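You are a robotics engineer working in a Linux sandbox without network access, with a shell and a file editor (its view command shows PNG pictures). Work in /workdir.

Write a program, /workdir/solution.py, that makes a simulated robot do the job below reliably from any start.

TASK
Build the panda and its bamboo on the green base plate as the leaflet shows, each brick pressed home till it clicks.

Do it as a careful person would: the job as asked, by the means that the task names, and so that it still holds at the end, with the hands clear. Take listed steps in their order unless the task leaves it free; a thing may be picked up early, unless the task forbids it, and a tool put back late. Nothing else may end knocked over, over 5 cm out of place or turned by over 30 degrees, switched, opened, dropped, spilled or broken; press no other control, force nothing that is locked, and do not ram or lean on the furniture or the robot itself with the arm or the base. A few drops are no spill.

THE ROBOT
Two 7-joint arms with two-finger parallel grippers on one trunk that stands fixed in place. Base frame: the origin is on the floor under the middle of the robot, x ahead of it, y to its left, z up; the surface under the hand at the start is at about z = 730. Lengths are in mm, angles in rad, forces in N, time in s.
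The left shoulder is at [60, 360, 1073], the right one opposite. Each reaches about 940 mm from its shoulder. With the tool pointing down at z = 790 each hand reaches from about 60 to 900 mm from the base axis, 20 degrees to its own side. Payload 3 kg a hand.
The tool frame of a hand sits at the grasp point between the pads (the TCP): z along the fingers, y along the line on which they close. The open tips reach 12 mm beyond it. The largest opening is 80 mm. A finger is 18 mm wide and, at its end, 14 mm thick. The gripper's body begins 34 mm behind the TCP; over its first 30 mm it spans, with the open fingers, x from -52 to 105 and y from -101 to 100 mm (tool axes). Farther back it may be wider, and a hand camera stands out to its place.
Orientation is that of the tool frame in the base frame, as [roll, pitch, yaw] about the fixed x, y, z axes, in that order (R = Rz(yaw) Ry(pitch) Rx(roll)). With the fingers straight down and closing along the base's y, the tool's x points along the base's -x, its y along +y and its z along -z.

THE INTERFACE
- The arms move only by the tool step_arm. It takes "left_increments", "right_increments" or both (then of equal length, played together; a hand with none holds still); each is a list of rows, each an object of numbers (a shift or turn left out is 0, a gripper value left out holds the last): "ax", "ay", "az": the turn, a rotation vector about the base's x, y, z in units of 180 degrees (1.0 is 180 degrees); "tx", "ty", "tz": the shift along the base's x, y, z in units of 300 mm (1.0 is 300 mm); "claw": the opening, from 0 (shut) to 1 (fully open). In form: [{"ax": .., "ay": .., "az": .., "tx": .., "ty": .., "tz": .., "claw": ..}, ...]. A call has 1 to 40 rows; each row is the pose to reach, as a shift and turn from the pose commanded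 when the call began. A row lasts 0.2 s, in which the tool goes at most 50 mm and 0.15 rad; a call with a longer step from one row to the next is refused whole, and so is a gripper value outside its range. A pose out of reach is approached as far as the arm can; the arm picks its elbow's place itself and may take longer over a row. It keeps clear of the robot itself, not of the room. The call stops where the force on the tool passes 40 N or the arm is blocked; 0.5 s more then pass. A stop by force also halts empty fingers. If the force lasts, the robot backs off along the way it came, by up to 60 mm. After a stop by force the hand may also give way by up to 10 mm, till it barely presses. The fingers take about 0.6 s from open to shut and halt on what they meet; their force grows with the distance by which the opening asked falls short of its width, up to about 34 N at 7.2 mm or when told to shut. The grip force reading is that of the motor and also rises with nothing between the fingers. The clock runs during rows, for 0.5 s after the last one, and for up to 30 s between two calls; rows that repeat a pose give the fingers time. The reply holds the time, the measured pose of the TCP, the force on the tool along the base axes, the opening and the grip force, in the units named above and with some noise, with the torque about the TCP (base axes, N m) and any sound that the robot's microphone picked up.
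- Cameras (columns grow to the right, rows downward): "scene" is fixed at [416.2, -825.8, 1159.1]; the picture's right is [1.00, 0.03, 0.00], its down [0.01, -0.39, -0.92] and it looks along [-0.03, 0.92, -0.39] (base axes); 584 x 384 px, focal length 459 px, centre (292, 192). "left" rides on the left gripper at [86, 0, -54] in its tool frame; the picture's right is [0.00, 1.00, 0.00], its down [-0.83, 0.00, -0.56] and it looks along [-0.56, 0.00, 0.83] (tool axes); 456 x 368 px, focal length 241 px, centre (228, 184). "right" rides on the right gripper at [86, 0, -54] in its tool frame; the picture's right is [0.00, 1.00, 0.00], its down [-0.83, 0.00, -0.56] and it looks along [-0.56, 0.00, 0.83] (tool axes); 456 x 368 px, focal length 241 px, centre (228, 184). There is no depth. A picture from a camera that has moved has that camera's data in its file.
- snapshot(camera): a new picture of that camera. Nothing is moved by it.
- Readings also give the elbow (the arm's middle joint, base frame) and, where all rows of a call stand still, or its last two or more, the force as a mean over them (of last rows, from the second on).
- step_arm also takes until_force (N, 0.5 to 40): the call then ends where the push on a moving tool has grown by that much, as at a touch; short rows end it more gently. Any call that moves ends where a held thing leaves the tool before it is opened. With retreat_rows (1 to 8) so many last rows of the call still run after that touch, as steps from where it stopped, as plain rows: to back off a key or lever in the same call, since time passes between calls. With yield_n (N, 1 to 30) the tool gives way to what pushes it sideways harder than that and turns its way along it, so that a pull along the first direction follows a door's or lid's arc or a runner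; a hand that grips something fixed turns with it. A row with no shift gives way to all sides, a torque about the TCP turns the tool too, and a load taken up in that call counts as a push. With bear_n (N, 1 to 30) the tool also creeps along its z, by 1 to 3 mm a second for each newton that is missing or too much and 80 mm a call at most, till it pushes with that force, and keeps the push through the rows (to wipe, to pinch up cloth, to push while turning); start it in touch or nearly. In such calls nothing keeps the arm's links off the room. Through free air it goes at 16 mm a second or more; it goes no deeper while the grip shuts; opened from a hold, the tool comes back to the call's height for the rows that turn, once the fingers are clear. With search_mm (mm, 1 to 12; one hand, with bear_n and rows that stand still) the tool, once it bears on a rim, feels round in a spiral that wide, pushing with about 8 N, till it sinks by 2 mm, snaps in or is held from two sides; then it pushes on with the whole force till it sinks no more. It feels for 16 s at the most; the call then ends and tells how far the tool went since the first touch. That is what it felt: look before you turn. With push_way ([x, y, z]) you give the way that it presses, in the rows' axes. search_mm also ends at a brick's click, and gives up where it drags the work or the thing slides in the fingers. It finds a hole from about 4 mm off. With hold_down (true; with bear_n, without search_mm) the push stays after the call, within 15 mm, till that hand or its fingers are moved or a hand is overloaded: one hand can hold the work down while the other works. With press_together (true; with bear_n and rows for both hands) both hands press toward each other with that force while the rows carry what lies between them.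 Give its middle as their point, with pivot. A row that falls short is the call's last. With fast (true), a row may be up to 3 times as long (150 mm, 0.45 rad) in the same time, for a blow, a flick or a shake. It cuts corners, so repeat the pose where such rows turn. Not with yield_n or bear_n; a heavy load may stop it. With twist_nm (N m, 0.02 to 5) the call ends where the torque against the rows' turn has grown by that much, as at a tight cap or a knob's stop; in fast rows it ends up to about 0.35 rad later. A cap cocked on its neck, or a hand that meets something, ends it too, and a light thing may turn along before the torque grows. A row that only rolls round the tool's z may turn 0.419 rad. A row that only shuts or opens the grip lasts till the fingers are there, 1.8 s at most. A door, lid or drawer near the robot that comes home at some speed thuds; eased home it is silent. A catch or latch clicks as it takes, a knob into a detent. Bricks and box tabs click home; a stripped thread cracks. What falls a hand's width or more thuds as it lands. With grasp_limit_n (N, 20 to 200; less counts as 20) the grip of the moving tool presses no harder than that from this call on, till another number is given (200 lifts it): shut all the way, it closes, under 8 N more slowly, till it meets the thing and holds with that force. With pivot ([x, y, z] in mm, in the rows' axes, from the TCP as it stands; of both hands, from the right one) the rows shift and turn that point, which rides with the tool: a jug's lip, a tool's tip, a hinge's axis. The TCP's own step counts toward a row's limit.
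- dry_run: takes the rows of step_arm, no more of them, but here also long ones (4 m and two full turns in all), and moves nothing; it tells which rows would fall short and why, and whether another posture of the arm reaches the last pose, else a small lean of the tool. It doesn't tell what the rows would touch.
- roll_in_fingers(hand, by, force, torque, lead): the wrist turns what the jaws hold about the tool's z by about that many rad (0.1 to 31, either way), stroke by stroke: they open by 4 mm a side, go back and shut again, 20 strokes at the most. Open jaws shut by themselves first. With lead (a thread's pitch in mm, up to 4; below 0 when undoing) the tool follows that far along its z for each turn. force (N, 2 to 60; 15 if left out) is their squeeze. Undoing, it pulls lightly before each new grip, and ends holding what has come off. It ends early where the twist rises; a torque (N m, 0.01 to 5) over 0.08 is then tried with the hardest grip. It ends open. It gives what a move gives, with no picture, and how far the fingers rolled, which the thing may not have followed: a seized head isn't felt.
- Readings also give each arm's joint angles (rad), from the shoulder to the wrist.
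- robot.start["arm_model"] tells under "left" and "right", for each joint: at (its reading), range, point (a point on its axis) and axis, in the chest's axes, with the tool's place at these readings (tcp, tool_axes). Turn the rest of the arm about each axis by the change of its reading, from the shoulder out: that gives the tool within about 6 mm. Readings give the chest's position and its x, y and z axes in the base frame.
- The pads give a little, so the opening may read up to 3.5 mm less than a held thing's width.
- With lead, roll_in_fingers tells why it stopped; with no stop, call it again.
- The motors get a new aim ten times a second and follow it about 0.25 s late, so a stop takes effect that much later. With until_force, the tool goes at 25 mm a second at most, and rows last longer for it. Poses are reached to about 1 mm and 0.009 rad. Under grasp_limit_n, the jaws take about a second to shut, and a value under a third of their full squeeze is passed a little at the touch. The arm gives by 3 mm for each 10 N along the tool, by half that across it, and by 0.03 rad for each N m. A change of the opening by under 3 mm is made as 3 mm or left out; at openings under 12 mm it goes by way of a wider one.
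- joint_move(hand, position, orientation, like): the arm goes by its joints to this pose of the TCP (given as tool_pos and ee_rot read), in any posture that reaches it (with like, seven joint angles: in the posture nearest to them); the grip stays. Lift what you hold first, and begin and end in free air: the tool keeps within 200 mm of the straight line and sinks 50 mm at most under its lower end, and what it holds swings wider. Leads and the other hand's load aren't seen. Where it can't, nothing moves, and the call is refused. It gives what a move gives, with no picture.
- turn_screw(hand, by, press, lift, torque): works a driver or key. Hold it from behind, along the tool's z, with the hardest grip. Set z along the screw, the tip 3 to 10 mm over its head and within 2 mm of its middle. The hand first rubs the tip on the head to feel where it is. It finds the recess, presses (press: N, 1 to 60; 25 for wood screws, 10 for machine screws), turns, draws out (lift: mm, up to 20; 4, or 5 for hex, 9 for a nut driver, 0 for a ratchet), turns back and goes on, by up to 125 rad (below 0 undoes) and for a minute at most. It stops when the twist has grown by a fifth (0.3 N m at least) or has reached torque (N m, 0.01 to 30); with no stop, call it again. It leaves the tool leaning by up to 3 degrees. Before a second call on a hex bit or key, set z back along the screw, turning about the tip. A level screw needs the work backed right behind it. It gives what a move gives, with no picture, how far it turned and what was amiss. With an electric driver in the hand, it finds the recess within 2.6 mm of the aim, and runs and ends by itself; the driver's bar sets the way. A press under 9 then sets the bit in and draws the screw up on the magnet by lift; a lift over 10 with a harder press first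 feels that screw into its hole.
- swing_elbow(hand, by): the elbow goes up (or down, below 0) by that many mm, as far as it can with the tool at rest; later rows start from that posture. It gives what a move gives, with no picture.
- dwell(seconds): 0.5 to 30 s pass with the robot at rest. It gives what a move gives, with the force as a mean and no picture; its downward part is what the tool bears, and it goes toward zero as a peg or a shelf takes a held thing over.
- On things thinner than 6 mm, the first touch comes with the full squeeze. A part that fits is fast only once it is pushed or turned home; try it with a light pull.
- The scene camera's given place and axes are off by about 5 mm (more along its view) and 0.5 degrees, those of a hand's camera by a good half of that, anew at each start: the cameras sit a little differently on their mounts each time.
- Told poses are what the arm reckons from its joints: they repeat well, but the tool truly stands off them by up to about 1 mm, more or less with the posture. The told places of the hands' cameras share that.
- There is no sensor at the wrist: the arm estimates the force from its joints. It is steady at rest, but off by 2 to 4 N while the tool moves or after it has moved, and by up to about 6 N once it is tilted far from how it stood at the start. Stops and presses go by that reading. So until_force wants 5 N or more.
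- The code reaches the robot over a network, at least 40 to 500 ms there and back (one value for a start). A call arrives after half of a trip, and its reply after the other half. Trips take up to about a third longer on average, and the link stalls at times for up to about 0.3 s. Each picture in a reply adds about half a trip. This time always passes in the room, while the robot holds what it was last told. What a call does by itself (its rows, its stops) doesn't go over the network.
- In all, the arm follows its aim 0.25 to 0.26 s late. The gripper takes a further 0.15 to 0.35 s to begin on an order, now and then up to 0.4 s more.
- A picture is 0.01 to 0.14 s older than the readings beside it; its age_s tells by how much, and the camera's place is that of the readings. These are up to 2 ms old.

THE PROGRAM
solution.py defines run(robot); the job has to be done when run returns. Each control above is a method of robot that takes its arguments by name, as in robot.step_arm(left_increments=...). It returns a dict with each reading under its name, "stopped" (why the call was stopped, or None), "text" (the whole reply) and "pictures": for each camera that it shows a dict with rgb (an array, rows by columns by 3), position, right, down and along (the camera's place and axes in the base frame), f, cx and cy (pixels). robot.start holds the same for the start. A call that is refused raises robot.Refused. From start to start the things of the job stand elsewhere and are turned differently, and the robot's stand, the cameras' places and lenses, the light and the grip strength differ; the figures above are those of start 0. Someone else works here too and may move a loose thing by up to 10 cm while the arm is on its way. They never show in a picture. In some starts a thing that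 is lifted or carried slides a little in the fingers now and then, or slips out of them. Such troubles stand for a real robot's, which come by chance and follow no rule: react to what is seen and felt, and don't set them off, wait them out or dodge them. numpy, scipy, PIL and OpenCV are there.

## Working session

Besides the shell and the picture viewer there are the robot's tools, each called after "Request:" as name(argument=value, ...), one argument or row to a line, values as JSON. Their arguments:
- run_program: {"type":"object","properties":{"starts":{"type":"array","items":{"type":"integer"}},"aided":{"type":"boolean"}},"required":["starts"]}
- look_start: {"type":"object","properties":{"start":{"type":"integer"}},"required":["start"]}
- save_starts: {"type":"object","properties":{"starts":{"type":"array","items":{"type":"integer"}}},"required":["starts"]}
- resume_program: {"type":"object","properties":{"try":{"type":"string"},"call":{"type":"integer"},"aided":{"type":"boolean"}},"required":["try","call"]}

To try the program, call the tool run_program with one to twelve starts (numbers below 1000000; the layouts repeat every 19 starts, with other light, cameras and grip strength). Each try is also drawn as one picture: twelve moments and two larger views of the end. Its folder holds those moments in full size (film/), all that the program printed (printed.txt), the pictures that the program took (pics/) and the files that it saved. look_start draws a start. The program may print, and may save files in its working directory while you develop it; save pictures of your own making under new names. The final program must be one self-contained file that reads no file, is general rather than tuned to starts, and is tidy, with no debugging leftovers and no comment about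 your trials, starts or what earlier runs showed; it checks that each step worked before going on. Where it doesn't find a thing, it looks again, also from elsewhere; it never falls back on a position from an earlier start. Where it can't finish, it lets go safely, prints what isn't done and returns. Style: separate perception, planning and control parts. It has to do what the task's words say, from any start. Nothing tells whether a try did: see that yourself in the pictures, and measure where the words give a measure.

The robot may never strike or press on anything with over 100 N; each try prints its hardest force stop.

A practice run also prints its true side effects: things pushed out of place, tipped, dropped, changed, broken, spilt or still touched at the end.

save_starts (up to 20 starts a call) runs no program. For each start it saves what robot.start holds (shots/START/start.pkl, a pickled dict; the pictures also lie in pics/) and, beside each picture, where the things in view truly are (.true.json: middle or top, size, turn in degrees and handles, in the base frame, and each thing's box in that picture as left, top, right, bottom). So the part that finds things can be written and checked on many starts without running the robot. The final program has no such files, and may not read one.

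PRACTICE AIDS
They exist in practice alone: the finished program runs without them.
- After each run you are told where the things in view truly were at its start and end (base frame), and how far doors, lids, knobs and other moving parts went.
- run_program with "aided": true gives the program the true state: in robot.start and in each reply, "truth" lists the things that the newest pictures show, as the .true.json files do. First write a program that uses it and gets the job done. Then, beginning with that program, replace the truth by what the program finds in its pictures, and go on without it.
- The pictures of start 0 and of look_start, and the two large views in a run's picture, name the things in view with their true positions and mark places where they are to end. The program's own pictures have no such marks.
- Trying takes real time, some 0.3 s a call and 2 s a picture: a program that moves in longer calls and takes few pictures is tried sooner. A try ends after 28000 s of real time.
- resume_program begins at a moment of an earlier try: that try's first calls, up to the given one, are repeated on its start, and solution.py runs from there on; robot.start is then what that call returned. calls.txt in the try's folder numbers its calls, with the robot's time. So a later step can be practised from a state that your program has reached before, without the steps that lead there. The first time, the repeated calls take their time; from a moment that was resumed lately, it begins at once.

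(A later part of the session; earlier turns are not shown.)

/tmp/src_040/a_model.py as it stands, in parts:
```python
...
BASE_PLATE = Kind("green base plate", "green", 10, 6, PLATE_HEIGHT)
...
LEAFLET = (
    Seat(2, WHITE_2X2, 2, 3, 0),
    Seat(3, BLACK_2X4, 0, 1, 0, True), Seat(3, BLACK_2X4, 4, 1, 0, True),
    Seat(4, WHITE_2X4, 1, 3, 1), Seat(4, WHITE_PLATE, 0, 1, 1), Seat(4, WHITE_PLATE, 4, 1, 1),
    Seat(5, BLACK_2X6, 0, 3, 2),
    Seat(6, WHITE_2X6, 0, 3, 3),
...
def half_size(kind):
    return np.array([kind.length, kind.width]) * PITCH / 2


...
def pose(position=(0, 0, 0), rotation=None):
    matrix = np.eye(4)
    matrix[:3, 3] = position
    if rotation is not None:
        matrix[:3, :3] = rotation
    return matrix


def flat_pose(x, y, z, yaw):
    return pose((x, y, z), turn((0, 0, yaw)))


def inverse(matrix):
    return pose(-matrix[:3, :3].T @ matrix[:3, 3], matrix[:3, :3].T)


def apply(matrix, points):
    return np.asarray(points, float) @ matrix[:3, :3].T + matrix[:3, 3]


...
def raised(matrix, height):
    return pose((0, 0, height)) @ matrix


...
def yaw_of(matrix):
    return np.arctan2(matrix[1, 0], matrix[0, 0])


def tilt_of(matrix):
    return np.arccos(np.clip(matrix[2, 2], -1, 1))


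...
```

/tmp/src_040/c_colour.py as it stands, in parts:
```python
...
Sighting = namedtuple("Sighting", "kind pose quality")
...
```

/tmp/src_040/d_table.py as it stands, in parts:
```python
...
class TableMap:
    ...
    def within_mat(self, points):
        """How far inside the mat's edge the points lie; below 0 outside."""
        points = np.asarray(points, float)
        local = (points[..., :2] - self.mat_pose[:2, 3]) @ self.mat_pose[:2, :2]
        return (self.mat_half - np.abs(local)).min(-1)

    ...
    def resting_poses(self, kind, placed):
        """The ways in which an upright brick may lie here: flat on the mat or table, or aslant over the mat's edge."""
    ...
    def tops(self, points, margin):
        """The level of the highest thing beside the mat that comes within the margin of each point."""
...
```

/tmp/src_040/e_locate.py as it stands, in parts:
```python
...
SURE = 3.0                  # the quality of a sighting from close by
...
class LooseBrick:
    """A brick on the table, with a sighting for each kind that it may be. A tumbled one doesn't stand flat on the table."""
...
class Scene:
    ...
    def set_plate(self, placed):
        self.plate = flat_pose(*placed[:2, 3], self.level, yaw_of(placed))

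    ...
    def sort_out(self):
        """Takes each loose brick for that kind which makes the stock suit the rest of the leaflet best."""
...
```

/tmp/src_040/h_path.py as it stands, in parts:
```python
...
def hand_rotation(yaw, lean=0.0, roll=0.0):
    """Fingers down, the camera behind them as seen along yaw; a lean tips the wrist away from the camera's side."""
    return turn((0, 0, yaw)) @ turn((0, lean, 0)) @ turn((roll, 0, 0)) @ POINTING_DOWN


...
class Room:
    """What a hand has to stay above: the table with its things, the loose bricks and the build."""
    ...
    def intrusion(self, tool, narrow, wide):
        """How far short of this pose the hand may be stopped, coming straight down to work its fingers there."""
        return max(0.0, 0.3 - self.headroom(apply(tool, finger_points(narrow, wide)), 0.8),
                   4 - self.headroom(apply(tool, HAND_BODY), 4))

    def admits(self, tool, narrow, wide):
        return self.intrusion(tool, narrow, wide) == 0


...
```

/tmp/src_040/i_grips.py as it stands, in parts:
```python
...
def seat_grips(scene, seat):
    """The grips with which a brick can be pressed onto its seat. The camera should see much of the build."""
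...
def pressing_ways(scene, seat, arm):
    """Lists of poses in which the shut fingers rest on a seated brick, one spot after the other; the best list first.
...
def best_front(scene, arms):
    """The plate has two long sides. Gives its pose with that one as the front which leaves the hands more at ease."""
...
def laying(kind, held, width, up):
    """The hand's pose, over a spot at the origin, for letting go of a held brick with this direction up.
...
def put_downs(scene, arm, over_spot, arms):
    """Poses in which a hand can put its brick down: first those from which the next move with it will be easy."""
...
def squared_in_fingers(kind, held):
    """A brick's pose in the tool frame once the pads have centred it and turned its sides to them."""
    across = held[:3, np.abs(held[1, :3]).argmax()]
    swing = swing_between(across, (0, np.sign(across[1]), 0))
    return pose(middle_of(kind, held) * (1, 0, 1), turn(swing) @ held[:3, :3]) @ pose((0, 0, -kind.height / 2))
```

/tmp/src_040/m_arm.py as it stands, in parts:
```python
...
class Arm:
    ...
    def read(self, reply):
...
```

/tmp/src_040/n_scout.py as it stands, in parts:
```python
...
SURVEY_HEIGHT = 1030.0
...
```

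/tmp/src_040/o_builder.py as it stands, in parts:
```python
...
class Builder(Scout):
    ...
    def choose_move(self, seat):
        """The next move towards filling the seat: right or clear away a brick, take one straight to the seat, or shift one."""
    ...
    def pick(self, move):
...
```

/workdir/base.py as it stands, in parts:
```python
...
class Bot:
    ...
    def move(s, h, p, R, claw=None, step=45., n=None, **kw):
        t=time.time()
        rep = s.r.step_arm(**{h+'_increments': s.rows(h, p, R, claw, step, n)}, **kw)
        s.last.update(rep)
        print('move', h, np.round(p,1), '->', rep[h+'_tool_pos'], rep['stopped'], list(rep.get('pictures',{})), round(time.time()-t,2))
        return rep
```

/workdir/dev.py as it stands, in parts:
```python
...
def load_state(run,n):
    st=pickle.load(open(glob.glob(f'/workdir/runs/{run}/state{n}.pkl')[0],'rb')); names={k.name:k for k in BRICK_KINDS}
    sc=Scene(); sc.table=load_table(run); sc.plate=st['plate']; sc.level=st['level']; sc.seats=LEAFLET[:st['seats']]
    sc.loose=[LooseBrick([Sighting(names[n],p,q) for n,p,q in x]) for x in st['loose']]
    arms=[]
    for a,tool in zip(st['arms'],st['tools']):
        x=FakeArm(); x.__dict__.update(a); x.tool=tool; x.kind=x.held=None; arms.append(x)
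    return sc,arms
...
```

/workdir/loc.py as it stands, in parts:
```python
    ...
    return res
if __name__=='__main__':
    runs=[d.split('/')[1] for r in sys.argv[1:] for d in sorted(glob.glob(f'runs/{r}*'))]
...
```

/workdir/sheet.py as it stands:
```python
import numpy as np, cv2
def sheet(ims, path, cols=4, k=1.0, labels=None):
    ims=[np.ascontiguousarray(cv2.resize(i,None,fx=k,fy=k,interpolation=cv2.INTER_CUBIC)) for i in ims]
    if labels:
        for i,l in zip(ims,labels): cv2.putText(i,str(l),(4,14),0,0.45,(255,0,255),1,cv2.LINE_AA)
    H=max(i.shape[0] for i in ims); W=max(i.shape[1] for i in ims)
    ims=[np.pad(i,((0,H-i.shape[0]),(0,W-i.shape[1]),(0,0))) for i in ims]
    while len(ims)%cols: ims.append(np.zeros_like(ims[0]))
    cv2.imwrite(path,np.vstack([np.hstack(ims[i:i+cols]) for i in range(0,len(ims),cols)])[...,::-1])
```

```bash
cd /workdir; ./net 042; ./st 042 | cut -c1-230
```

```text
042_start180 . . . . -2 -2 -2 -2 -2 -2 -2 -2 -2 -2 -2 -2 -2 -2 -2 -2 pops 2
042_start181 . . . . . . . . . . . . . . . . . . . . pops 0
042_start182 . . . . . . . . . . . . . . . . . . . . pops 2
042_start183 . . . . . . . . . . . . . . . . . . . . pops 0
042_start184 . . . . . . . . . . . . . . . . . . . . pops 1
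042_start185 . . . . . . . . . . . . . . . . . . . . pops 0
042_start186 . . . . . . . . . . . . . . . . . . . . pops 1
042_start187 . . . . . . . . . . . . . . . . . . . . pops 1
042_start188 . . . . . . . . . . . . . . . . . . . . pops 0
042_start189 . . . . . . . . . . . . . . -1 -1 -1 -1 -1 -1 pops 1
042_start190 . . . . . . . . . . . . . . . . . . . . pops 1
042_start191 . . . . . . . . . . . . . . . . . . . . pops 0
042_start180
 3 W2x4 L p(-1 -0.2 5) r4.8 r4.8 r4.6 r4.5 HANGF p(-0.6 0.1 1.5) POP, POP r1 CLICK k k k[3]-0.1 k k k[3]-0.1 k k k[2]-0.0 k k k[1]-0.0 169s
 7 W2x6 L p(-1.4 -0.5 4.5) r4.3 r4.2 r4.1 r3.6 slid(0.8 -1.1 28.9) HANGF p(-2.4 -0.7 4.5) r4.3 r4 r3.9 r3.6 HANGF p(0.3 -0.1 3.6) r3.4 r2.7 r2.3 r1.4 slid(0.5 -0.1 29.4) CLICK k[7]0.1 67s
10 B1x2 L slid(-0.4 -1.9 -0) LEAN[0.9 -0.1] CLICK p(0.3 0.5 0.1) 24s
18 G2x2 L slid(1 -2.9 0.1) CLICK p(0.9 0.5 0.6) LEAN[0 0] 25s
19 E2x2
042_start181
 4 W2x2p L NONE EXT L-reloc down L CLICK p(0.5 0.3 0) 63s
 6 B2x6 R !brick slipped out of the EXT R CLICK p(-0 -0.1 0.4) 72s
18 G2x2 R CLICK p(-0.4 -0.1 0.4) LEAN[-0 0] 33s
19 E2x2
042_start182
 9 B1x2 L POP slid(0.6 -1.2 0) CLICK, CLICK p(0.2 0.4 -0.5) 30s
14 B2x2 L slid(0 -1.4 0) p(-0.7 0.1 3.7) HANGF CLICK, POP p(-1.5 0 -0.3) CLICK k[14]0.3 50s
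16 G2x2 L slid(-0.2 -1.4 0.1) p(-0.9 -0.1 4.1) HANGF p(-1.7 -0.1 4.2) HANGF CLICK p(0.4 -0.3 0.1) 46s
17 O2x2 L slid(1 -1.9 0.1) p(-0.7 0.1 4.8) HANGF p(-1.3 -0.3 4.6) HANGF p(0.4 -0 4.4) HANGF p(0.2 1.1 4.7) HANGF p(0.2 -1.7 4.8) HANGF p(-2.3 -0.1 4.7) HANGF CLICK p(1.4 -0.8 0.5) 90s
18 G2x2 R-reloc down L p(0.3 0.3 0.4) CLICK k[18]0.4 LEAN[-0 -0] 77s
19 E2x2
042_start183
 4 W2x2p L p(-1.2 0.1 4.3) HANGF p(-1.3 -0.6 4.6) HANGF p(1.6 0.1 0.9) CLICK k[4]0.2 49s
18 G2x2 R p(1 -0.1 3.8) HANGF CLICK p(-0.4 -0.3 -0.2) LEAN[-0.1 0] 43s
19 E2x2
042_start184
 0 W2x2 SHUTIN R-reloc down R CLICK p(-0.3 -0.9 0.4) 66s
 2 B2x4 L-reloc NONE EXT L CLICK p(-0.6 0.1 0.5) 62s
 9 B1x2 L slid(-0 -1.6 0) p(-0.2 -0.6 4.7) HANGF p(-1 -0.3 4.8) HANGF CLICK p(2.4 0.1 0.4) 42s
10 B1x2 L POP CLICK p(-0.1 0.3 -0) k[10]0.0 LEAN[0 -0.1] k[10]0.2 CLICK k[9]0.1 55s
18 G2x2 L p(-0.6 -0.2 4.5) HANGF CLICK p(-0.4 0.3 0.9) LEAN[0 0] 32s
19 E2x2
042_start185
 5 W2x2p L p(-0.6 0.3 3.3) HANGF p(-1.4 0.1 4) HANGF p(0.4 0.1 3.5) HANGF p(0.6 1.9 4.6) HANGF CLICK p(1.2 -0.9 -0.4) 74s
11 W1x2 L p(0.6 -0.1 0.2) slid(15.8 0.8 -0) CLICK k[11]-0.2 32s
14 B2x2 L p(-0.9 -0.2 3.8) HANGF p(-2.2 -0.6 4.7) HANGF p(0.6 -0.5 4.4) HANGF CLICK p(-0.4 1.3 0.8) 60s
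17 O2x2 L p(-1.1 -0.1 4.3) HANGF p(-1.2 -0.5 4.9) HANGF CLICK p(0.7 -0.3 0.4) 51s
18 G2x2 L p(-0.3 -1.2 4.5) slid(-1.4 0.5 0) HANGF CLICK p(-0.5 0 0.2) LEAN[0 0.1] 37s
19 E2x2
042_start186
 0 W2x2 L p(-0.1 0.8 4.3) HANGF p(-0.8 -0.2 4) HANGF p(1.3 0.9 3.2) HANGF p(0.5 1.4 4.1) HANGF p(-0.2 -1.8 4) HANGF p(-2 0.1 3.7) HANGF p(0.9 -0.1 4.1) HANGF down L CLICK p(-0.6 0 0.2) 143s
 5 W2x2p L slid(-0.1 -2.1 0) p(-0.3 0.8 4.5) HANGF p(-0.9 0.3 4) HANGF p(0.7 0.3 3.9) HANGF p(0.3 0.9 4.4) HANGF p(1.1 -0.5 0.3) CLICK k[5]0.4 82s
 9 B1x2 L p(0.1 -0.1 4.1) HANGF p(-0.9 -0.6 4) HANGF CLICK p(1.1 -0.2 0.5) 49s
10 B1x2 L LEAN[-0.7 0.1] p(-0.3 -1.6 4.4) HANGF LEAN[-0.9 0.1] CLICK p(-1.3 -1.2 0.3) 33s
13 W2x6 R p(-0.2 0.1 2.4) r2 r0.7 POP CLICK CLICK k[13]0.0 47s
16 G2x2 L p(-0.6 -0.7 3.7) HANGF p(-1.9 -1.3 4.1) HANGF p(1.1 -0.5 4.4) HANGF p(-1 0.7 4.7) HANGF p(-0.2 -1.5 4.4) HANGF p(-1.8 -0.7 4.2) HANGF p(1.2 -0.6 4) HANGF down L CLICK p(0.4 -0.1 0) 129s
18 G2x2 R down L p(-0.1 -0.5 4) HANGF p(-1.4 -0.7 4.2) HANGF p(0.3 -1.7 4.4) HANGF CLICK p(-0.3 0.3 -0.1) LEAN[-0 -0.1] 91s
19 E2x2
042_start187
 0 W2x2 SHUTIN R-reloc down R CLICK p(0 -0.1 0.5) 66s
 7 W2x6 R p(0.2 0.9 3.7) r3.4 r2.9 r2.4 r1.9 slid(0.2 -2.3 -0.6) HANGF p(-1.9 0.7 4.3) r4.1 r3.7 r3.4 r2.9 HANGF p(0.8 0.4 3.9) r3.4 r3 r2.6 r2.3 slid(-0.5 -1.9 -14.7) HANGF p(-1 1.4 3.6) r3.5 r3.5 r1.8 r0.5 CLICK k[7]-0.1 82s
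 8 W2x2 L p(0.1 0.9 3.2) HANGF p(-2.2 -0.3 4.3) HANGF p(0.5 0.6 4.1) HANGF CLICK p(0.3 -0.5 0.1) 51s
10 B1x2 L L LEAN[-0.8 0.1] CLICK p(-0.1 0.5 0) 30s
11 W1x2 L slid(-0.1 -1.4 -0) p(0.3 0.3 3.9) HANGF CLICK p(-0.5 0.7 0) POP CLICK k[11]-0.3 40s
12 W1x2 R-reloc down L slid(-0.1 -1.5 0.1) p(-0.6 0.2 4) HANGF p(-2.4 0.4 4.5) HANGF CLICK p(-0 0.9 0.3) 62s
13 W2x6 L NONE EXT R p(-0.8 0.8 3.2) r2.8 r2.7 r2.4 r2.3 slid(-0.1 -1.9 -17.2) HANGF p(-1 0.6 2.6) r0.8 CLICK k[13]-0.1 94s
17 O2x2 L p(-0.2 0.8 4.9) HANGF p(-0.7 -0.5 4.5) HANGF p(1.8 -0.2 4.6) HANGF p(0.7 0.7 4.6) HANGF p(-0.1 -1.4 4.8) HANGF p(-2.2 -0.2 4.4) HANGF p(2.5 -0.3 4.8) HANGF down L CLICK p(0.7 0.3 0) 100s
18 G2x2 L CLICK p(0.8 0.4 0.2) LEAN[0 0.1] 28s
19 E2x2
042_start188
 6 B2x6 L NONE EXT R CLICK p(0.3 -0.8 0.7) 77s
 7 W2x6 SHUTIN R-reloc down R p(-0.6 0.3 4.6) r3.5 r2.3 r1.9 r1.1 CLICK k[7]0.1 61s
10 B1x2 L !brick slipped out of the EXT L CLICK p(-0.4 0.1 0.3) 69s
18 G2x2 L CLICK p(0.1 0 -0.2) LEAN[-0 -0] 28s
19 E2x2
042_start189
 7 W2x6 R p(-1.2 1 4.8) r4.5 r4.8 r4.5 r4.7 slid(-0.2 -0.2 -17.3) HANGF p(-0.8 1.1 4.6) r4.5 r4.8 r4.5 r4.7 HANGF p(0.7 1.2 4.1) r3.5 r2.7 r2.3 r1.5 CLICK k[7]0.2 73s
13 W2x6 R-reloc down R p(0.2 -0.1 3.6) r2.8 r1.9 r1.4 POP r0.8 CLICK k k k[13]0.1 LEAN[-0 0] k k k[13]0.0 120s
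14 B2x2 L p(-0.9 0.3 4.2) HANGF p(-1.8 -0.4 4.2) HANGF CLICK p(0.2 0.6 -0) 42s
18 G2x2 R slid(-0.4 -1.4 0) CLICK p(0.8 -0 0.2) LEAN[0 0] 39s
19 E2x2
042_start190
 0 W2x2 R p(0.3 -0.6 4) HANGF p(-2.1 -0.5 4.8) HANGF CLICK p(0.3 -0.3 0.4) 62s
 6 B2x6 L L-reloc down L p(-0.6 -0.6 4) r2 r0.7 CLICK k[6]-0.2 48s
10 B1x2 L LEAN[-0.8 0] p(-0.6 0.5 0.6) CLICK k[10]-0.4 31s
14 B2x2 R slid(-0.2 -1.5 0) p(0.2 0.4 4) HANGF CLICK p(-0.8 -0.3 -0) POP CLICK k[14]0.1 39s
16 G2x2 L slid(-0.5 -1.8 0.1) p(-0.7 -0.4 4.2) HANGF p(-1.8 -0.3 4.3) HANGF p(1.5 -0.6 4.5) HANGF CLICK p(-0.6 0.5 -0.1) 55s
17 O2x2 L p(-0.9 1.2 4.1) HANGF p(-1.7 0.1 4.7) HANGF p(0.2 0.6 4.6) HANGF CLICK p(0.1 0.6 0.3) 45s
18 G2x2 L p(-0.5 0.7 4.2) HANGF p(-1.1 0.2 4.2) HANGF p(0.3 0.7 3.9) HANGF p(-0.4 1.5 3.9) HANGF CLICK p(-0.2 0.4 0.6) LEAN[-0.1 0.2] 62s
19 E2x2
042_start191
 8 W2x2 SHUTIN L-reloc down R p(-0.5 0.2 4.5) HANGF p(-1.8 0.1 4.5) HANGF CLICK p(0.7 -0 0.5) 69s
18 G2x2 R-reloc down L p(-0.5 0.5 4.9) HANGF p(-2 -0.4 4.6) HANGF p(0.1 -0.7 4.4) HANGF p(-0.5 0.4 4.2) HANGF p(0.2 -0.8 4.4) HANGF p(-3.5 0 4.4) HANGF p(1.3 -0 4.2) HANGF down L CLICK p(0.3 0.4 0.5) LEAN[0 -0] 152s
19 E2x2
```

```bash
cd /workdir && nproc && free -g | head -2 && cat src/h_path.py && cat dev.py | head -70 && head -c 1500 shots/0/pics/000_scene.true.json
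```

```text
2
               total        used        free      shared  buff/cache   available
Mem:               3           0           3           0           0           3
# ======================================================================================
# Planning: the hand's shape, the room round it, and paths
# ======================================================================================

FULL_OPENING = 80.0
TIP_REACH = 12.0            # of the fingertips beyond the TCP
FINGER_LENGTH = 34.0        # from the TCP back to the gripper's body
FINGER_WIDTH = 18.0
FINGER_THICKNESS = 14.0
WRIST_DISTANCE = 210.0      # from the TCP back to the wrist's joints
POINTING_DOWN = np.diag([-1.0, 1.0, -1.0])
ROW_SHIFT, ROW_TURN = 46.0, 0.142
CLOSE_CLEARANCE = 9.0
WIDE_CLEARANCE = 45.0       # also clears a brick that has fallen onto the build


HAND_BODY = np.concatenate([
    box_surface((-32, -101, -107), (32, 101, -FINGER_LENGTH), 12),     # the gripper
    box_surface((-54, -45, -93), (-32, 45, -52), 12),                  # its connector box
    box_surface((32, -24, -110), (110, 24, -36), 12),                  # the camera on its bracket
    box_surface((-50, -50, -300), (50, 50, -107), 20),                 # the wrist
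])


@lru_cache(maxsize=None)
def finger_points(narrow, wide):
    """The space that the fingers sweep between two openings, in the tool frame."""
    finger = np.r_[box_surface((-FINGER_WIDTH / 2, narrow / 2, -9), (FINGER_WIDTH / 2, wide / 2 + FINGER_THICKNESS, TIP_REACH), 4),
                   box_surface((-10, narrow / 2 + 4, -FINGER_LENGTH), (10, wide / 2 + 26, -12), 8)]
    return np.r_[finger, finger * (1, -1, 1)]


def finger_hulls(opening):
    """Corners of the pads and of the shanks above them, in the tool frame."""
    hulls = []
    for side in (np.array([1, 1, 1]), np.array([1, -1, 1])):
        inner = opening / 2
        hulls.append(side * box_corners((-9, inner, -9), (9, inner + FINGER_THICKNESS, TIP_REACH)))
        hulls.append(side * np.r_[box_corners((-9, inner + 6, -9), (9, inner + 16, -6)),
                                  box_corners((-11, inner, -45), (11, inner + 28, -32))])
    return hulls


def hand_rotation(yaw, lean=0.0, roll=0.0):
    """Fingers down, the camera behind them as seen along yaw; a lean tips the wrist away from the camera's side."""
    return turn((0, 0, yaw)) @ turn((0, lean, 0)) @ turn((roll, 0, 0)) @ POINTING_DOWN


def as_standing(brick):
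    """A stand-in for a brick that lies anyhow: a plain box that stands on its lowest face, and its pose."""
    kind, placed, size = brick.kind, brick.pose, full_size(brick.kind)
    up = np.abs(placed[2, :3]).argmax()
    if up == 2 and placed[2, 2] > 0:
        return kind, placed
    along, across = sorted({0, 1, 2} - {up}, key=lambda axis: -size[axis])
    x, z = placed[:3, along], placed[:3, up] * np.sign(placed[2, up])
    box = kind._replace(length=size[along] / PITCH, width=size[across] / PITCH, height=size[up])
    return box, pose(apply(placed, (0, 0, size[2] / 2)) - z * size[up] / 2, np.stack([x, np.cross(z, x), z], 1))


class Room:
    """What a hand has to stay above: the table with its things, the loose bricks and the build."""

    def __init__(self, scene, without=None, daring=False):
        self.table = scene.table
        self.daring = daring                # leaves out the things beside the mat, whose heights are upper bounds
        self.cruising_level = scene.level + BRICK_HEIGHT + STUD_HEIGHT + 3    # clears bricks that aren't known of
        self.boxes = []
        for block in build_blocks(scene.seats):
            placed, half = scene.plate @ pose((block.x, block.y, 0)), np.array([block.columns, block.rows]) * PITCH / 2
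            top = scene.level + block.z + block.height
            self.boxes += [(placed, half - PLAY, top), (placed, half - PITCH / 2 + STUD_RADIUS, top + STUD_HEIGHT)]
        for brick in scene.loose:
            if brick is not without:
                corners = brick.corners()
                placed = flat_pose(*corners.mean(0), yaw_of(as_standing(brick)[1]))
                half = np.abs(apply(inverse(placed), corners)[:, :2]).max(0)
                self.boxes.append((placed, half + 3, corners[:, 2].max() + 1))

    def floor(self, points, margin):
        """For each point the level of the table, or of the highest brick that comes within the margin of it sideways."""
        floor = self.table.ground(points, margin + 1.5)
        middle = points[:, :2].mean(0)
        radius = np.linalg.norm(points[:, :2] - middle, axis=1).max() + 2 * abs(margin)
        for placed, half, top in self.boxes:
            if np.linalg.norm(placed[:2, 3] - middle) < radius + np.linalg.norm(half):
                over = (np.abs((points[:, :2] - placed[:2, 3]) @ placed[:2, :2]) < half + margin).all(1)
                floor[over] = np.maximum(floor[over], top)
        return floor

    def headroom(self, points, margin):
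        """By how much the lowest of the points clears all that comes within the margin of it sideways."""
        tops = 0 if self.daring else self.table.tops(points, margin + 4)
        return float((points[:, 2] - np.maximum(self.floor(points, margin), tops)).min())

    def could_lie(self, kind, placed):
        """Whether a brick at this pose rests on something without being sunk into it."""
        points, middle = apply(placed, brick_surface(kind)), middle_of(kind, placed)
        return ((points[:, 2] - self.table.ground(points, -4)).min() > -2.5 and middle[2] - self.floor(middle[None], -2)[0] > -4
                and (points[:, 2] - self.floor(points, -6)).min() > -6 and (points[:, 2] - self.floor(points, 3)).min() < 2.5)

    def intrusion(self, tool, narrow, wide):
        """How far short of this pose the hand may be stopped, coming straight down to work its fingers there."""
        return max(0.0, 0.3 - self.headroom(apply(tool, finger_points(narrow, wide)), 0.8),
                   4 - self.headroom(apply(tool, HAND_BODY), 4))

    def admits(self, tool, narrow, wide):
        return self.intrusion(tool, narrow, wide) == 0


def unwound(arm, tool):
    """A pose as position, tilt and yaw; the yaw is counted as the wrist has to turn, round its middle position."""
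    _, _, z, w = Rotation.from_matrix(tool[:3, :3] @ POINTING_DOWN).as_quat()
    middle = easy_yaw(arm, tool[:3, 3])
    yaw = middle + wrapped(2 * np.arctan2(z, w) - middle)
    return np.r_[tool[:3, 3], turn_vector(turn((0, 0, -yaw)) @ tool[:3, :3] @ POINTING_DOWN), yaw]


def wound(state):
    return pose(state[:3], turn((0, 0, state[6])) @ turn(state[3:6]) @ POINTING_DOWN)


def easy_yaw(arm, position):
    x, y = position[:2] - arm.shoulder[:2]
    return np.arctan2(y, x) - arm.sign * np.pi / 4


def strain(arm, tool):
    """A rough cost of a pose for the arm: 0 where it is at ease, infinite where it can't be reached."""
    wrist = apply(tool, (0, 0, -WRIST_DISTANCE)) - arm.shoulder
    near, far = np.linalg.norm(wrist[:2]), np.linalg.norm(wrist)
    twist = abs(unwound(arm, tool)[6] - easy_yaw(arm, tool[:3, 3]))
    tipped_back = tool[:2, 2] @ unit(wrist[:2])         # this brings the forearm down to the table
    if near < 235 or far > 880 or twist > 2.95 or tipped_back > 0.58:
        return np.inf
    across = -arm.sign * tool[1, 3]                     # towards the other shoulder
    return (max(0, 290 - near) + max(0, far - 790) + max(0, across - 300)) / 25 + max(0, twist - 2.2) * 3


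def efforts(states):
    """How many rows each stretch between the states takes."""
    change = np.diff(states, axis=0)
    return np.maximum(np.linalg.norm(change[:, :3], axis=1) / ROW_SHIFT,
                      (np.linalg.norm(change[:, 3:6], axis=1) + np.abs(change[:, 6])) / ROW_TURN)


def rows_along(states):
    """Poses for the rows along a line of states, with a gentle start and end."""
    done = np.r_[0, np.cumsum(efforts(states) + 1e-9)]
    count = int(np.ceil(done[-1]))
    shares = np.arange(1, count + 1) / count if count < 2 else np.r_[np.arange(0.5, count) / count, 1]
    return [wound(state) for state in np.stack([np.interp(shares * done[-1], done, column) for column in states.T], 1)]


def plan_route(arm, room, start, goal, load, clearance):
    """Rows that go up from start, across with this clearance over all that is in the way, and down to goal."""
    ends = np.array([unwound(arm, start), unwound(arm, goal)])
    states = np.linspace(*ends, int(efforts(ends)[0] * 2.5) + 2)
    outward = states[:, :2] - arm.shoulder[:2]
    radii = np.linalg.norm(outward, axis=1)
    least = np.linspace(*np.minimum(radii[[0, -1]], 330), len(states))
    states[:, :2] += outward * np.maximum(least / radii - 1, 0)[:, None]
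    if room is None:
        needed = np.full(len(states), ends[:, 2].max())
    else:
        shape = np.r_[HAND_BODY, load]
        shapes = [apply(wound(state), shape) for state in states]
        needed = states[:, 2] + [max(clearance - room.headroom(points, 12), room.cruising_level - points[:, 2].min())
                                 for points in shapes]
    way = np.r_[0, np.cumsum(np.linalg.norm(np.diff(states[:, :2], axis=0), axis=1) + 100 * np.abs(np.diff(states[:, 6])))]
    apart = np.abs(way[:, None] - way)
    floor = (needed - np.maximum(apart - 35, 0)).max(1)
    states[:, 2] = np.maximum.reduce([floor, np.full(len(states), ends[:, 2].min()),
                                      ends[0, 2] - apart[0], ends[1, 2] - apart[-1]])
    legs = [np.array([ends[0], states[0]]), states, np.array([states[-1], ends[1]])]
    return [row for leg in legs if efforts(leg).sum() > 0.01 for row in rows_along(leg)] or [goal]
import glob, pickle, time
exec(''.join(open(f).read() for f in sorted(glob.glob('/workdir/src/[a-y]_*.py'))))
from sheet import sheet
np.set_printoptions(precision=2,suppress=True,linewidth=170)
def told_camera(p):
    M=np.stack([p['right'],p['down'],p['along']],1); U,_,V=np.linalg.svd(M)
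    return pose(p['position'],U@V)
def draw(view, items, k=4, crop=None, pad=12):
    im=cv2.resize(view.rgb,None,fx=k,fy=k,interpolation=cv2.INTER_CUBIC)
    allp=[]
    for it in items:
        m,T=it[:2]; idx=m.seen(view,T,it[2] if len(it)>2 else None)
        px=view.project(apply(T,m.points[idx])); allp.append(px)
        for q,g in zip((px+0.5)*k-0.5,1-m.on_box[idx].astype(int)):
            cv2.circle(im,(int(q[0]*16),int(q[1]*16)),16,[(255,0,0),(255,255,0),(255,0,255),(0,255,255)][g],-1,cv2.LINE_AA,4)
    if crop is True:
        a=np.concatenate(allp); lo=np.maximum(a.min(0)-pad,0).astype(int)*k; hi=(a.max(0)+pad).astype(int)*k
        return im[lo[1]:hi[1],lo[0]:hi[0]]
    if crop: return im[crop[1]*k:crop[3]*k,crop[0]*k:crop[2]*k]
    return im
def kind_of(name):
    n=name.replace('two','2').replace('-by-','x').replace('four','4').replace('six','6').replace('one','1').replace('building ','')
    return next((k for k in globals().values() if isinstance(k,Kind) and k.name==n),ORANGE_2X2)
def truth_pose(t):
    k=kind_of(t['name']); return flat_pose(t['centre'][0],t['centre'][1],t['centre'][2]-(k.height+4.2)/2-0.3,np.radians(t['yaw']))
KINDS=[k for k in list(globals().values()) if isinstance(k,Kind)]
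def make_view(p,mount=None,grow=8):
    v=View(p,p['tool'],inverse(p['tool'])@told_camera(p) if mount is None else mount)
    for h in finger_hulls(p['opening']): v.hidden|=v.outline(apply(p['tool'],h),grow)
    return v
def paint(maps):
    C=dict(mat=(0,0,160),wood=(110,80,30),green=(0,255,0),orange=(255,140,0),white=(255,255,255),black=(255,0,255))
    return np.clip(sum(maps[k][...,None]*np.array(c) for k,c in C.items()),0,255).astype(np.uint8)
def load_views(run):
    out=[]
    with open(glob.glob(f'/workdir/runs/{run}/views.pkl')[0],'rb') as f:
        while True:
            try: out.append(pickle.load(f))
            except EOFError: break
    return out
def view_of(d):
    v=View(dict(rgb=cv2.imdecode(d['png'],1),f=d['f'],cx=d['cx'],cy=d['cy']),d['tool'],d['mount'])
    for h in finger_hulls(d['opening']): v.hidden|=v.outline(apply(d['tool'],h),3)
    v.d=d; v.kind=d['kind'] and next(k for k in KINDS if k.name==d['kind']); v.held=d['held']
    return v
def load_table(run):
    t=TableMap.__new__(TableMap); t.__dict__=pickle.load(open(glob.glob(f'/workdir/runs/{run}/table.pkl')[0],'rb'))
    t.places = t.ORIGIN + t.CELL * np.dstack(np.mgrid[:t.SHAPE[0], :t.SHAPE[1]]); return t
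class FakeArm: pass
def load_state(run,n):
    st=pickle.load(open(glob.glob(f'/workdir/runs/{run}/state{n}.pkl')[0],'rb')); names={k.name:k for k in BRICK_KINDS}
    sc=Scene(); sc.table=load_table(run); sc.plate=st['plate']; sc.level=st['level']; sc.seats=LEAFLET[:st['seats']]
    sc.loose=[LooseBrick([Sighting(names[n],p,q) for n,p,q in x]) for x in st['loose']]
    arms=[]
    for a,tool in zip(st['arms'],st['tools']):
        x=FakeArm(); x.__dict__.update(a); x.tool=tool; x.kind=x.held=None; arms.append(x)
    return sc,arms
def map_image(sc,k=2):
    t=sc.table; im=np.zeros(t.SHAPE+(3,),np.uint8); im[t.top]=(70,50,20); im[t.within_mat(t.places)>0]=(40,60,110)
    h=t.height>0; im[h]=cv2.applyColorMap(np.uint8(np.clip(t.height*2.5,0,255)),cv2.COLORMAP_JET)[...,::-1][h]
    im=cv2.resize(im,None,fx=k,fy=k,interpolation=cv2.INTER_NEAREST)
    for c in [b.corners() for b in sc.loose]+[apply(sc.plate,loose_model(BASE_PLATE).corners())]:
        cv2.polylines(im,[cv2.convexHull(np.int32(((c[:,:2]-t.ORIGIN)/3*k)[:,::-1]))],True,(255,255,255))
    return im[:270*k][::-1,::-1]
{"time_s": 0.0, "things": [{"name": "green base plate", "centre": [515.0, 54.0, 741.0], "size": [160.0, 96.0, 11.0], "yaw": 80.0, "tilt": 0, "foot_top_z": [736.0, 747.0], "box": [319, 194, 370, 232]}, {"name": "white two-by-two brick", "centre": [341.0, 533.0, 742.0], "size": [32.0, 32.0, 23.0], "yaw": 34.0, "tilt": 0, "foot_top_z": [730.0, 753.0], "box": [270, 140, 284, 150]}, {"name": "black two-by-four brick", "centre": [335.0, 52.0, 748.0], "size": [64.0, 32.0, 23.0], "yaw": -112.0, "tilt": 0, "foot_top_z": [736.0, 759.0], "box": [248, 197, 275, 219]}, {"name": "black two-by-four brick", "centre": [626.0, -9.0, 748.0], "size": [64.0, 32.0, 23.0], "yaw": 160.0, "tilt": 0, "foot_top_z": [736.0, 759.0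], "box": [387, 213, 422, 234]}, {"name": "white two-by-two building plate", "centre": [651.0, 280.0, 739.0], "size": [32.0, 32.0, 11.0], "yaw": 8.0, "tilt": 12, "foot_top_z": [730.0, 748.0], "box": [384, 172, 399, 181]}, {"name": "white two-by-two building plate", "centre": [522.0, 477.0, 740.0], "size": [32.0, 32.0, 11.0], "yaw": -57.0, "tilt": 12, "foot_top_z": [730.0, 750.0], "box": [332, 149, 344, 154]}, {"name": "white two-by-four brick", "centre": [611.0, 463.0, 748.0], "size": [64.0, 32.0, 23.0], "yaw": -60.0, "tilt": 0, "foot_top_z": [736.0, 759.0], "box": [357, 144, 379, 158]}, {"name": "black two-by-six brick", "centre": [428.0, -160.0, 748.0], "size": [96.0, 32.0, 23.0], "yaw": -89.0, "tilt": 0, "foot_top_z": [736.0, 759.0], "box": [296, 241, 316, 281]}, {"name": "wh
```

```bash
cd /workdir && cat > mc.py <<'E'
import sys
exec(open('/workdir/dev.py').read())
runs={}
for d in sorted(glob.glob('runs/039_start*')+glob.glob('runs/040_start*')+glob.glob('runs/042_start*')):
    if glob.glob(d+'/state0.pkl'): runs[int(d.split('start')[1])%19]=d[5:]
def polygon(kind,p,grow):
    return np.float32(apply(p,[(sx*(half_size(kind)[0]+grow),sy*(half_size(kind)[1]+grow),0) for sx,sy in ((1,1),(1,-1),(-1,-1),(-1,1))])[:,:2])
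def make(seed):
    rng=np.random.default_rng(seed); a,b=rng.choice(sorted(runs),2)
    sc,arms=load_state(runs[a],0); src,_=load_state(runs[b],0); src.sort_out()
    shift=(sc.table.mat_pose-src.table.mat_pose)[:2,3]
    sc.set_plate(flat_pose(*(src.plate[:2,3]+shift+rng.uniform(-15,15,2)),0,yaw_of(src.plate)+rng.uniform(-0.6,0.6)))
    placed=[polygon(BASE_PLATE,sc.plate,2)]; sc.loose=[]
    for br in src.loose:
        if br.spare: continue
        for k in range(200):
            p=flat_pose(*(br.pose[:2,3]+shift+rng.uniform(-1,1,2)*(20+k/4)),0,rng.uniform(-3.14,3.14))
            q=polygon(br.kind,p,2)
            if all(cv2.intersectConvexConvex(q,o)[0]==0 for o in placed) and sc.table.tops(np.c_[q,q[:,0]],0).max()<=sc.table.table_level and sc.table.resting_poses(br.kind,p): break
        placed.append(q)
        rests=sc.table.resting_poses(br.kind,p)
        p=rests[0] if sc.table.within_mat(p[:2,3])>0 else rests[-1]
        sc.loose.append(LooseBrick([Sighting(br.kind,p,2.0)]))
    return sc,arms,(a,b)
class Sim(Builder):
    def __init__(s,sc,arms):
        s.scene,s.arms,s.tried,s.mislaid=sc,arms,[],None
    def can_reach(s,arm,*g): return True
def simulate(seed):
    sc,arms,ab=make(seed); sc.plate=best_front(sc,arms); s=Sim(sc,arms); notes=[]
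    for arm in arms: arm.parked=False
    if len(sc.loose)!=19: notes.append(f'stock{len(sc.loose)}')
    for n,seat in enumerate(LEAFLET):
        for k in range(8):
            before=list(sc.loose); move=s.choose_move(seat)
            if not move:
                lost=[b for b in before if b not in sc.loose]
                return ab,notes+[f'STUCK {n} {seat.kind.name} '+' '.join(str(np.round(b.pose[:3,3]))+f' tilt {tilt_of(b.pose):.2f}' for b in lost)+f' plate {np.round(sc.plate[:2,3])} {np.degrees(yaw_of(sc.plate)):.0f} grips {len(seat_grips(sc,seat))}'],sc
            arm=move.arm
            for o in arms:
                o.parked=o is not arm
                if o.parked: o.tool=pose((380,o.sign*500,SURVEY_HEIGHT),hand_rotation(0))
            if not move.brick:
                sc.set_plate(move.place@inverse(move.pick)@sc.plate); notes.append(f'shift{n}'); continue
            if not Room(sc,move.brick).admits(move.pick,move.width,move.opening): notes.append(f'DARING{n}:{Room(sc,move.brick).intrusion(move.pick,move.width,move.opening):.0f}@{np.round(move.pick[:2,3])}')
            sc.loose.remove(move.brick)
            if move.place is not None:
                sc.seats+=(seat,); arm.tool=raised(move.place,25)
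                if not next(iter(pressing_ways(sc,seat,arm)),None): notes.append(f'nopress{n}')
                break
            arm.tool,arm.kind,arm.opening=move.pick,move.brick.kind,move.width
            arm.held=squared_in_fingers(arm.kind,inverse(move.pick)@move.brick.pose)
            over,exact=laying(arm.kind,arm.held,round(arm.opening),move.up)
            tool=next(put_downs(sc,arm,over,arms),None)
            if tool is None: return ab,notes+[f'NOROOM {n}'],sc
            laid=tool@arm.held; arm.tool=raised(tool,25)
            sc.loose.append(LooseBrick([Sighting(arm.kind,flat_pose(*laid[:2,3],sc.level,yaw_of(laid)),SURE)])); sc.loose[-1].shifted=True
            notes.append(f'r{n}'+('' if exact else 'x')); arm.kind=arm.held=None
        else: return ab,notes+[f'LOOP {n} plate {np.round(sc.plate[:2,3])} {np.degrees(yaw_of(sc.plate)):.0f} grips {len(seat_grips(sc,seat))}'],sc
    return ab,notes,sc
if __name__=='__main__':
    for seed in range(int(sys.argv[1]),int(sys.argv[2])):
        t=time.time(); ab,notes,sc=simulate(seed); print(seed,*ab,' '.join(notes),f'({time.time()-t:.0f}s)',flush=True)
E
export OMP_NUM_THREADS=1 OPENBLAS_NUM_THREADS=1; (timeout 540 python3 mc.py 0 200 > /tmp/mc0.txt 2>&1 &) ; timeout 540 python3 mc.py 200 400 > /tmp/mc1.txt 2>&1; sleep 2; cat /tmp/mc0.txt /tmp/mc1.txt | wc -l; cat /tmp/mc0.txt /tmp/mc1.txt | grep "[A-Z]\|nopress\|stock" | cut -c1-220
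```

```text
46
```

```bash
cd /workdir && cat /tmp/mc0.txt | cut -c1-120 | head -30; export OMP_NUM_THREADS=1 OPENBLAS_NUM_THREADS=1; (nohup python3 mc.py 1000 1150 > /tmp/mc2.txt 2>&1 &) ; (nohup python3 mc.py 2000 2150 > /tmp/mc3.txt 2>&1 &)
```

```text
0 16 12 r5 r10 (21s)
1 8 9 r5 r8 r10 r12 r17 (28s)
2 15 4 r3 r8 (35s)
3 15 1 r0 r4 r5 (19s)
4 13 17 r0 r18 (26s)
5 12 15 r3 (20s)
6 8 10 r5 r12 r13 (15s)
7 17 11 r10 r12 (22s)
8 13 6 r8 (20s)
9 8 16 r2 r3 r12 r17 (18s)
10 14 18 r10 r13 (23s)
11 2 2  (14s)
12 11 4 r8 (30s)
13 17 16 r3 r12 (14s)
14 2 15 r3 r12 (10s)
15 17 13 r8 r12 (25s)
16 10 10 r0 r4 r5 r8 r10 r13 (15s)
17 14 16 r5 r8 r10 r13 r18 (22s)
18 16 7 r3 r12 r15 (29s)
19 11 7 r3 r12 (21s)
20 16 5 r0 r2 r8 r13 (23s)
21 5 14 r9 r10 (33s)
22 14 6 r8 r10 r13 r14 r15 (31s)
```

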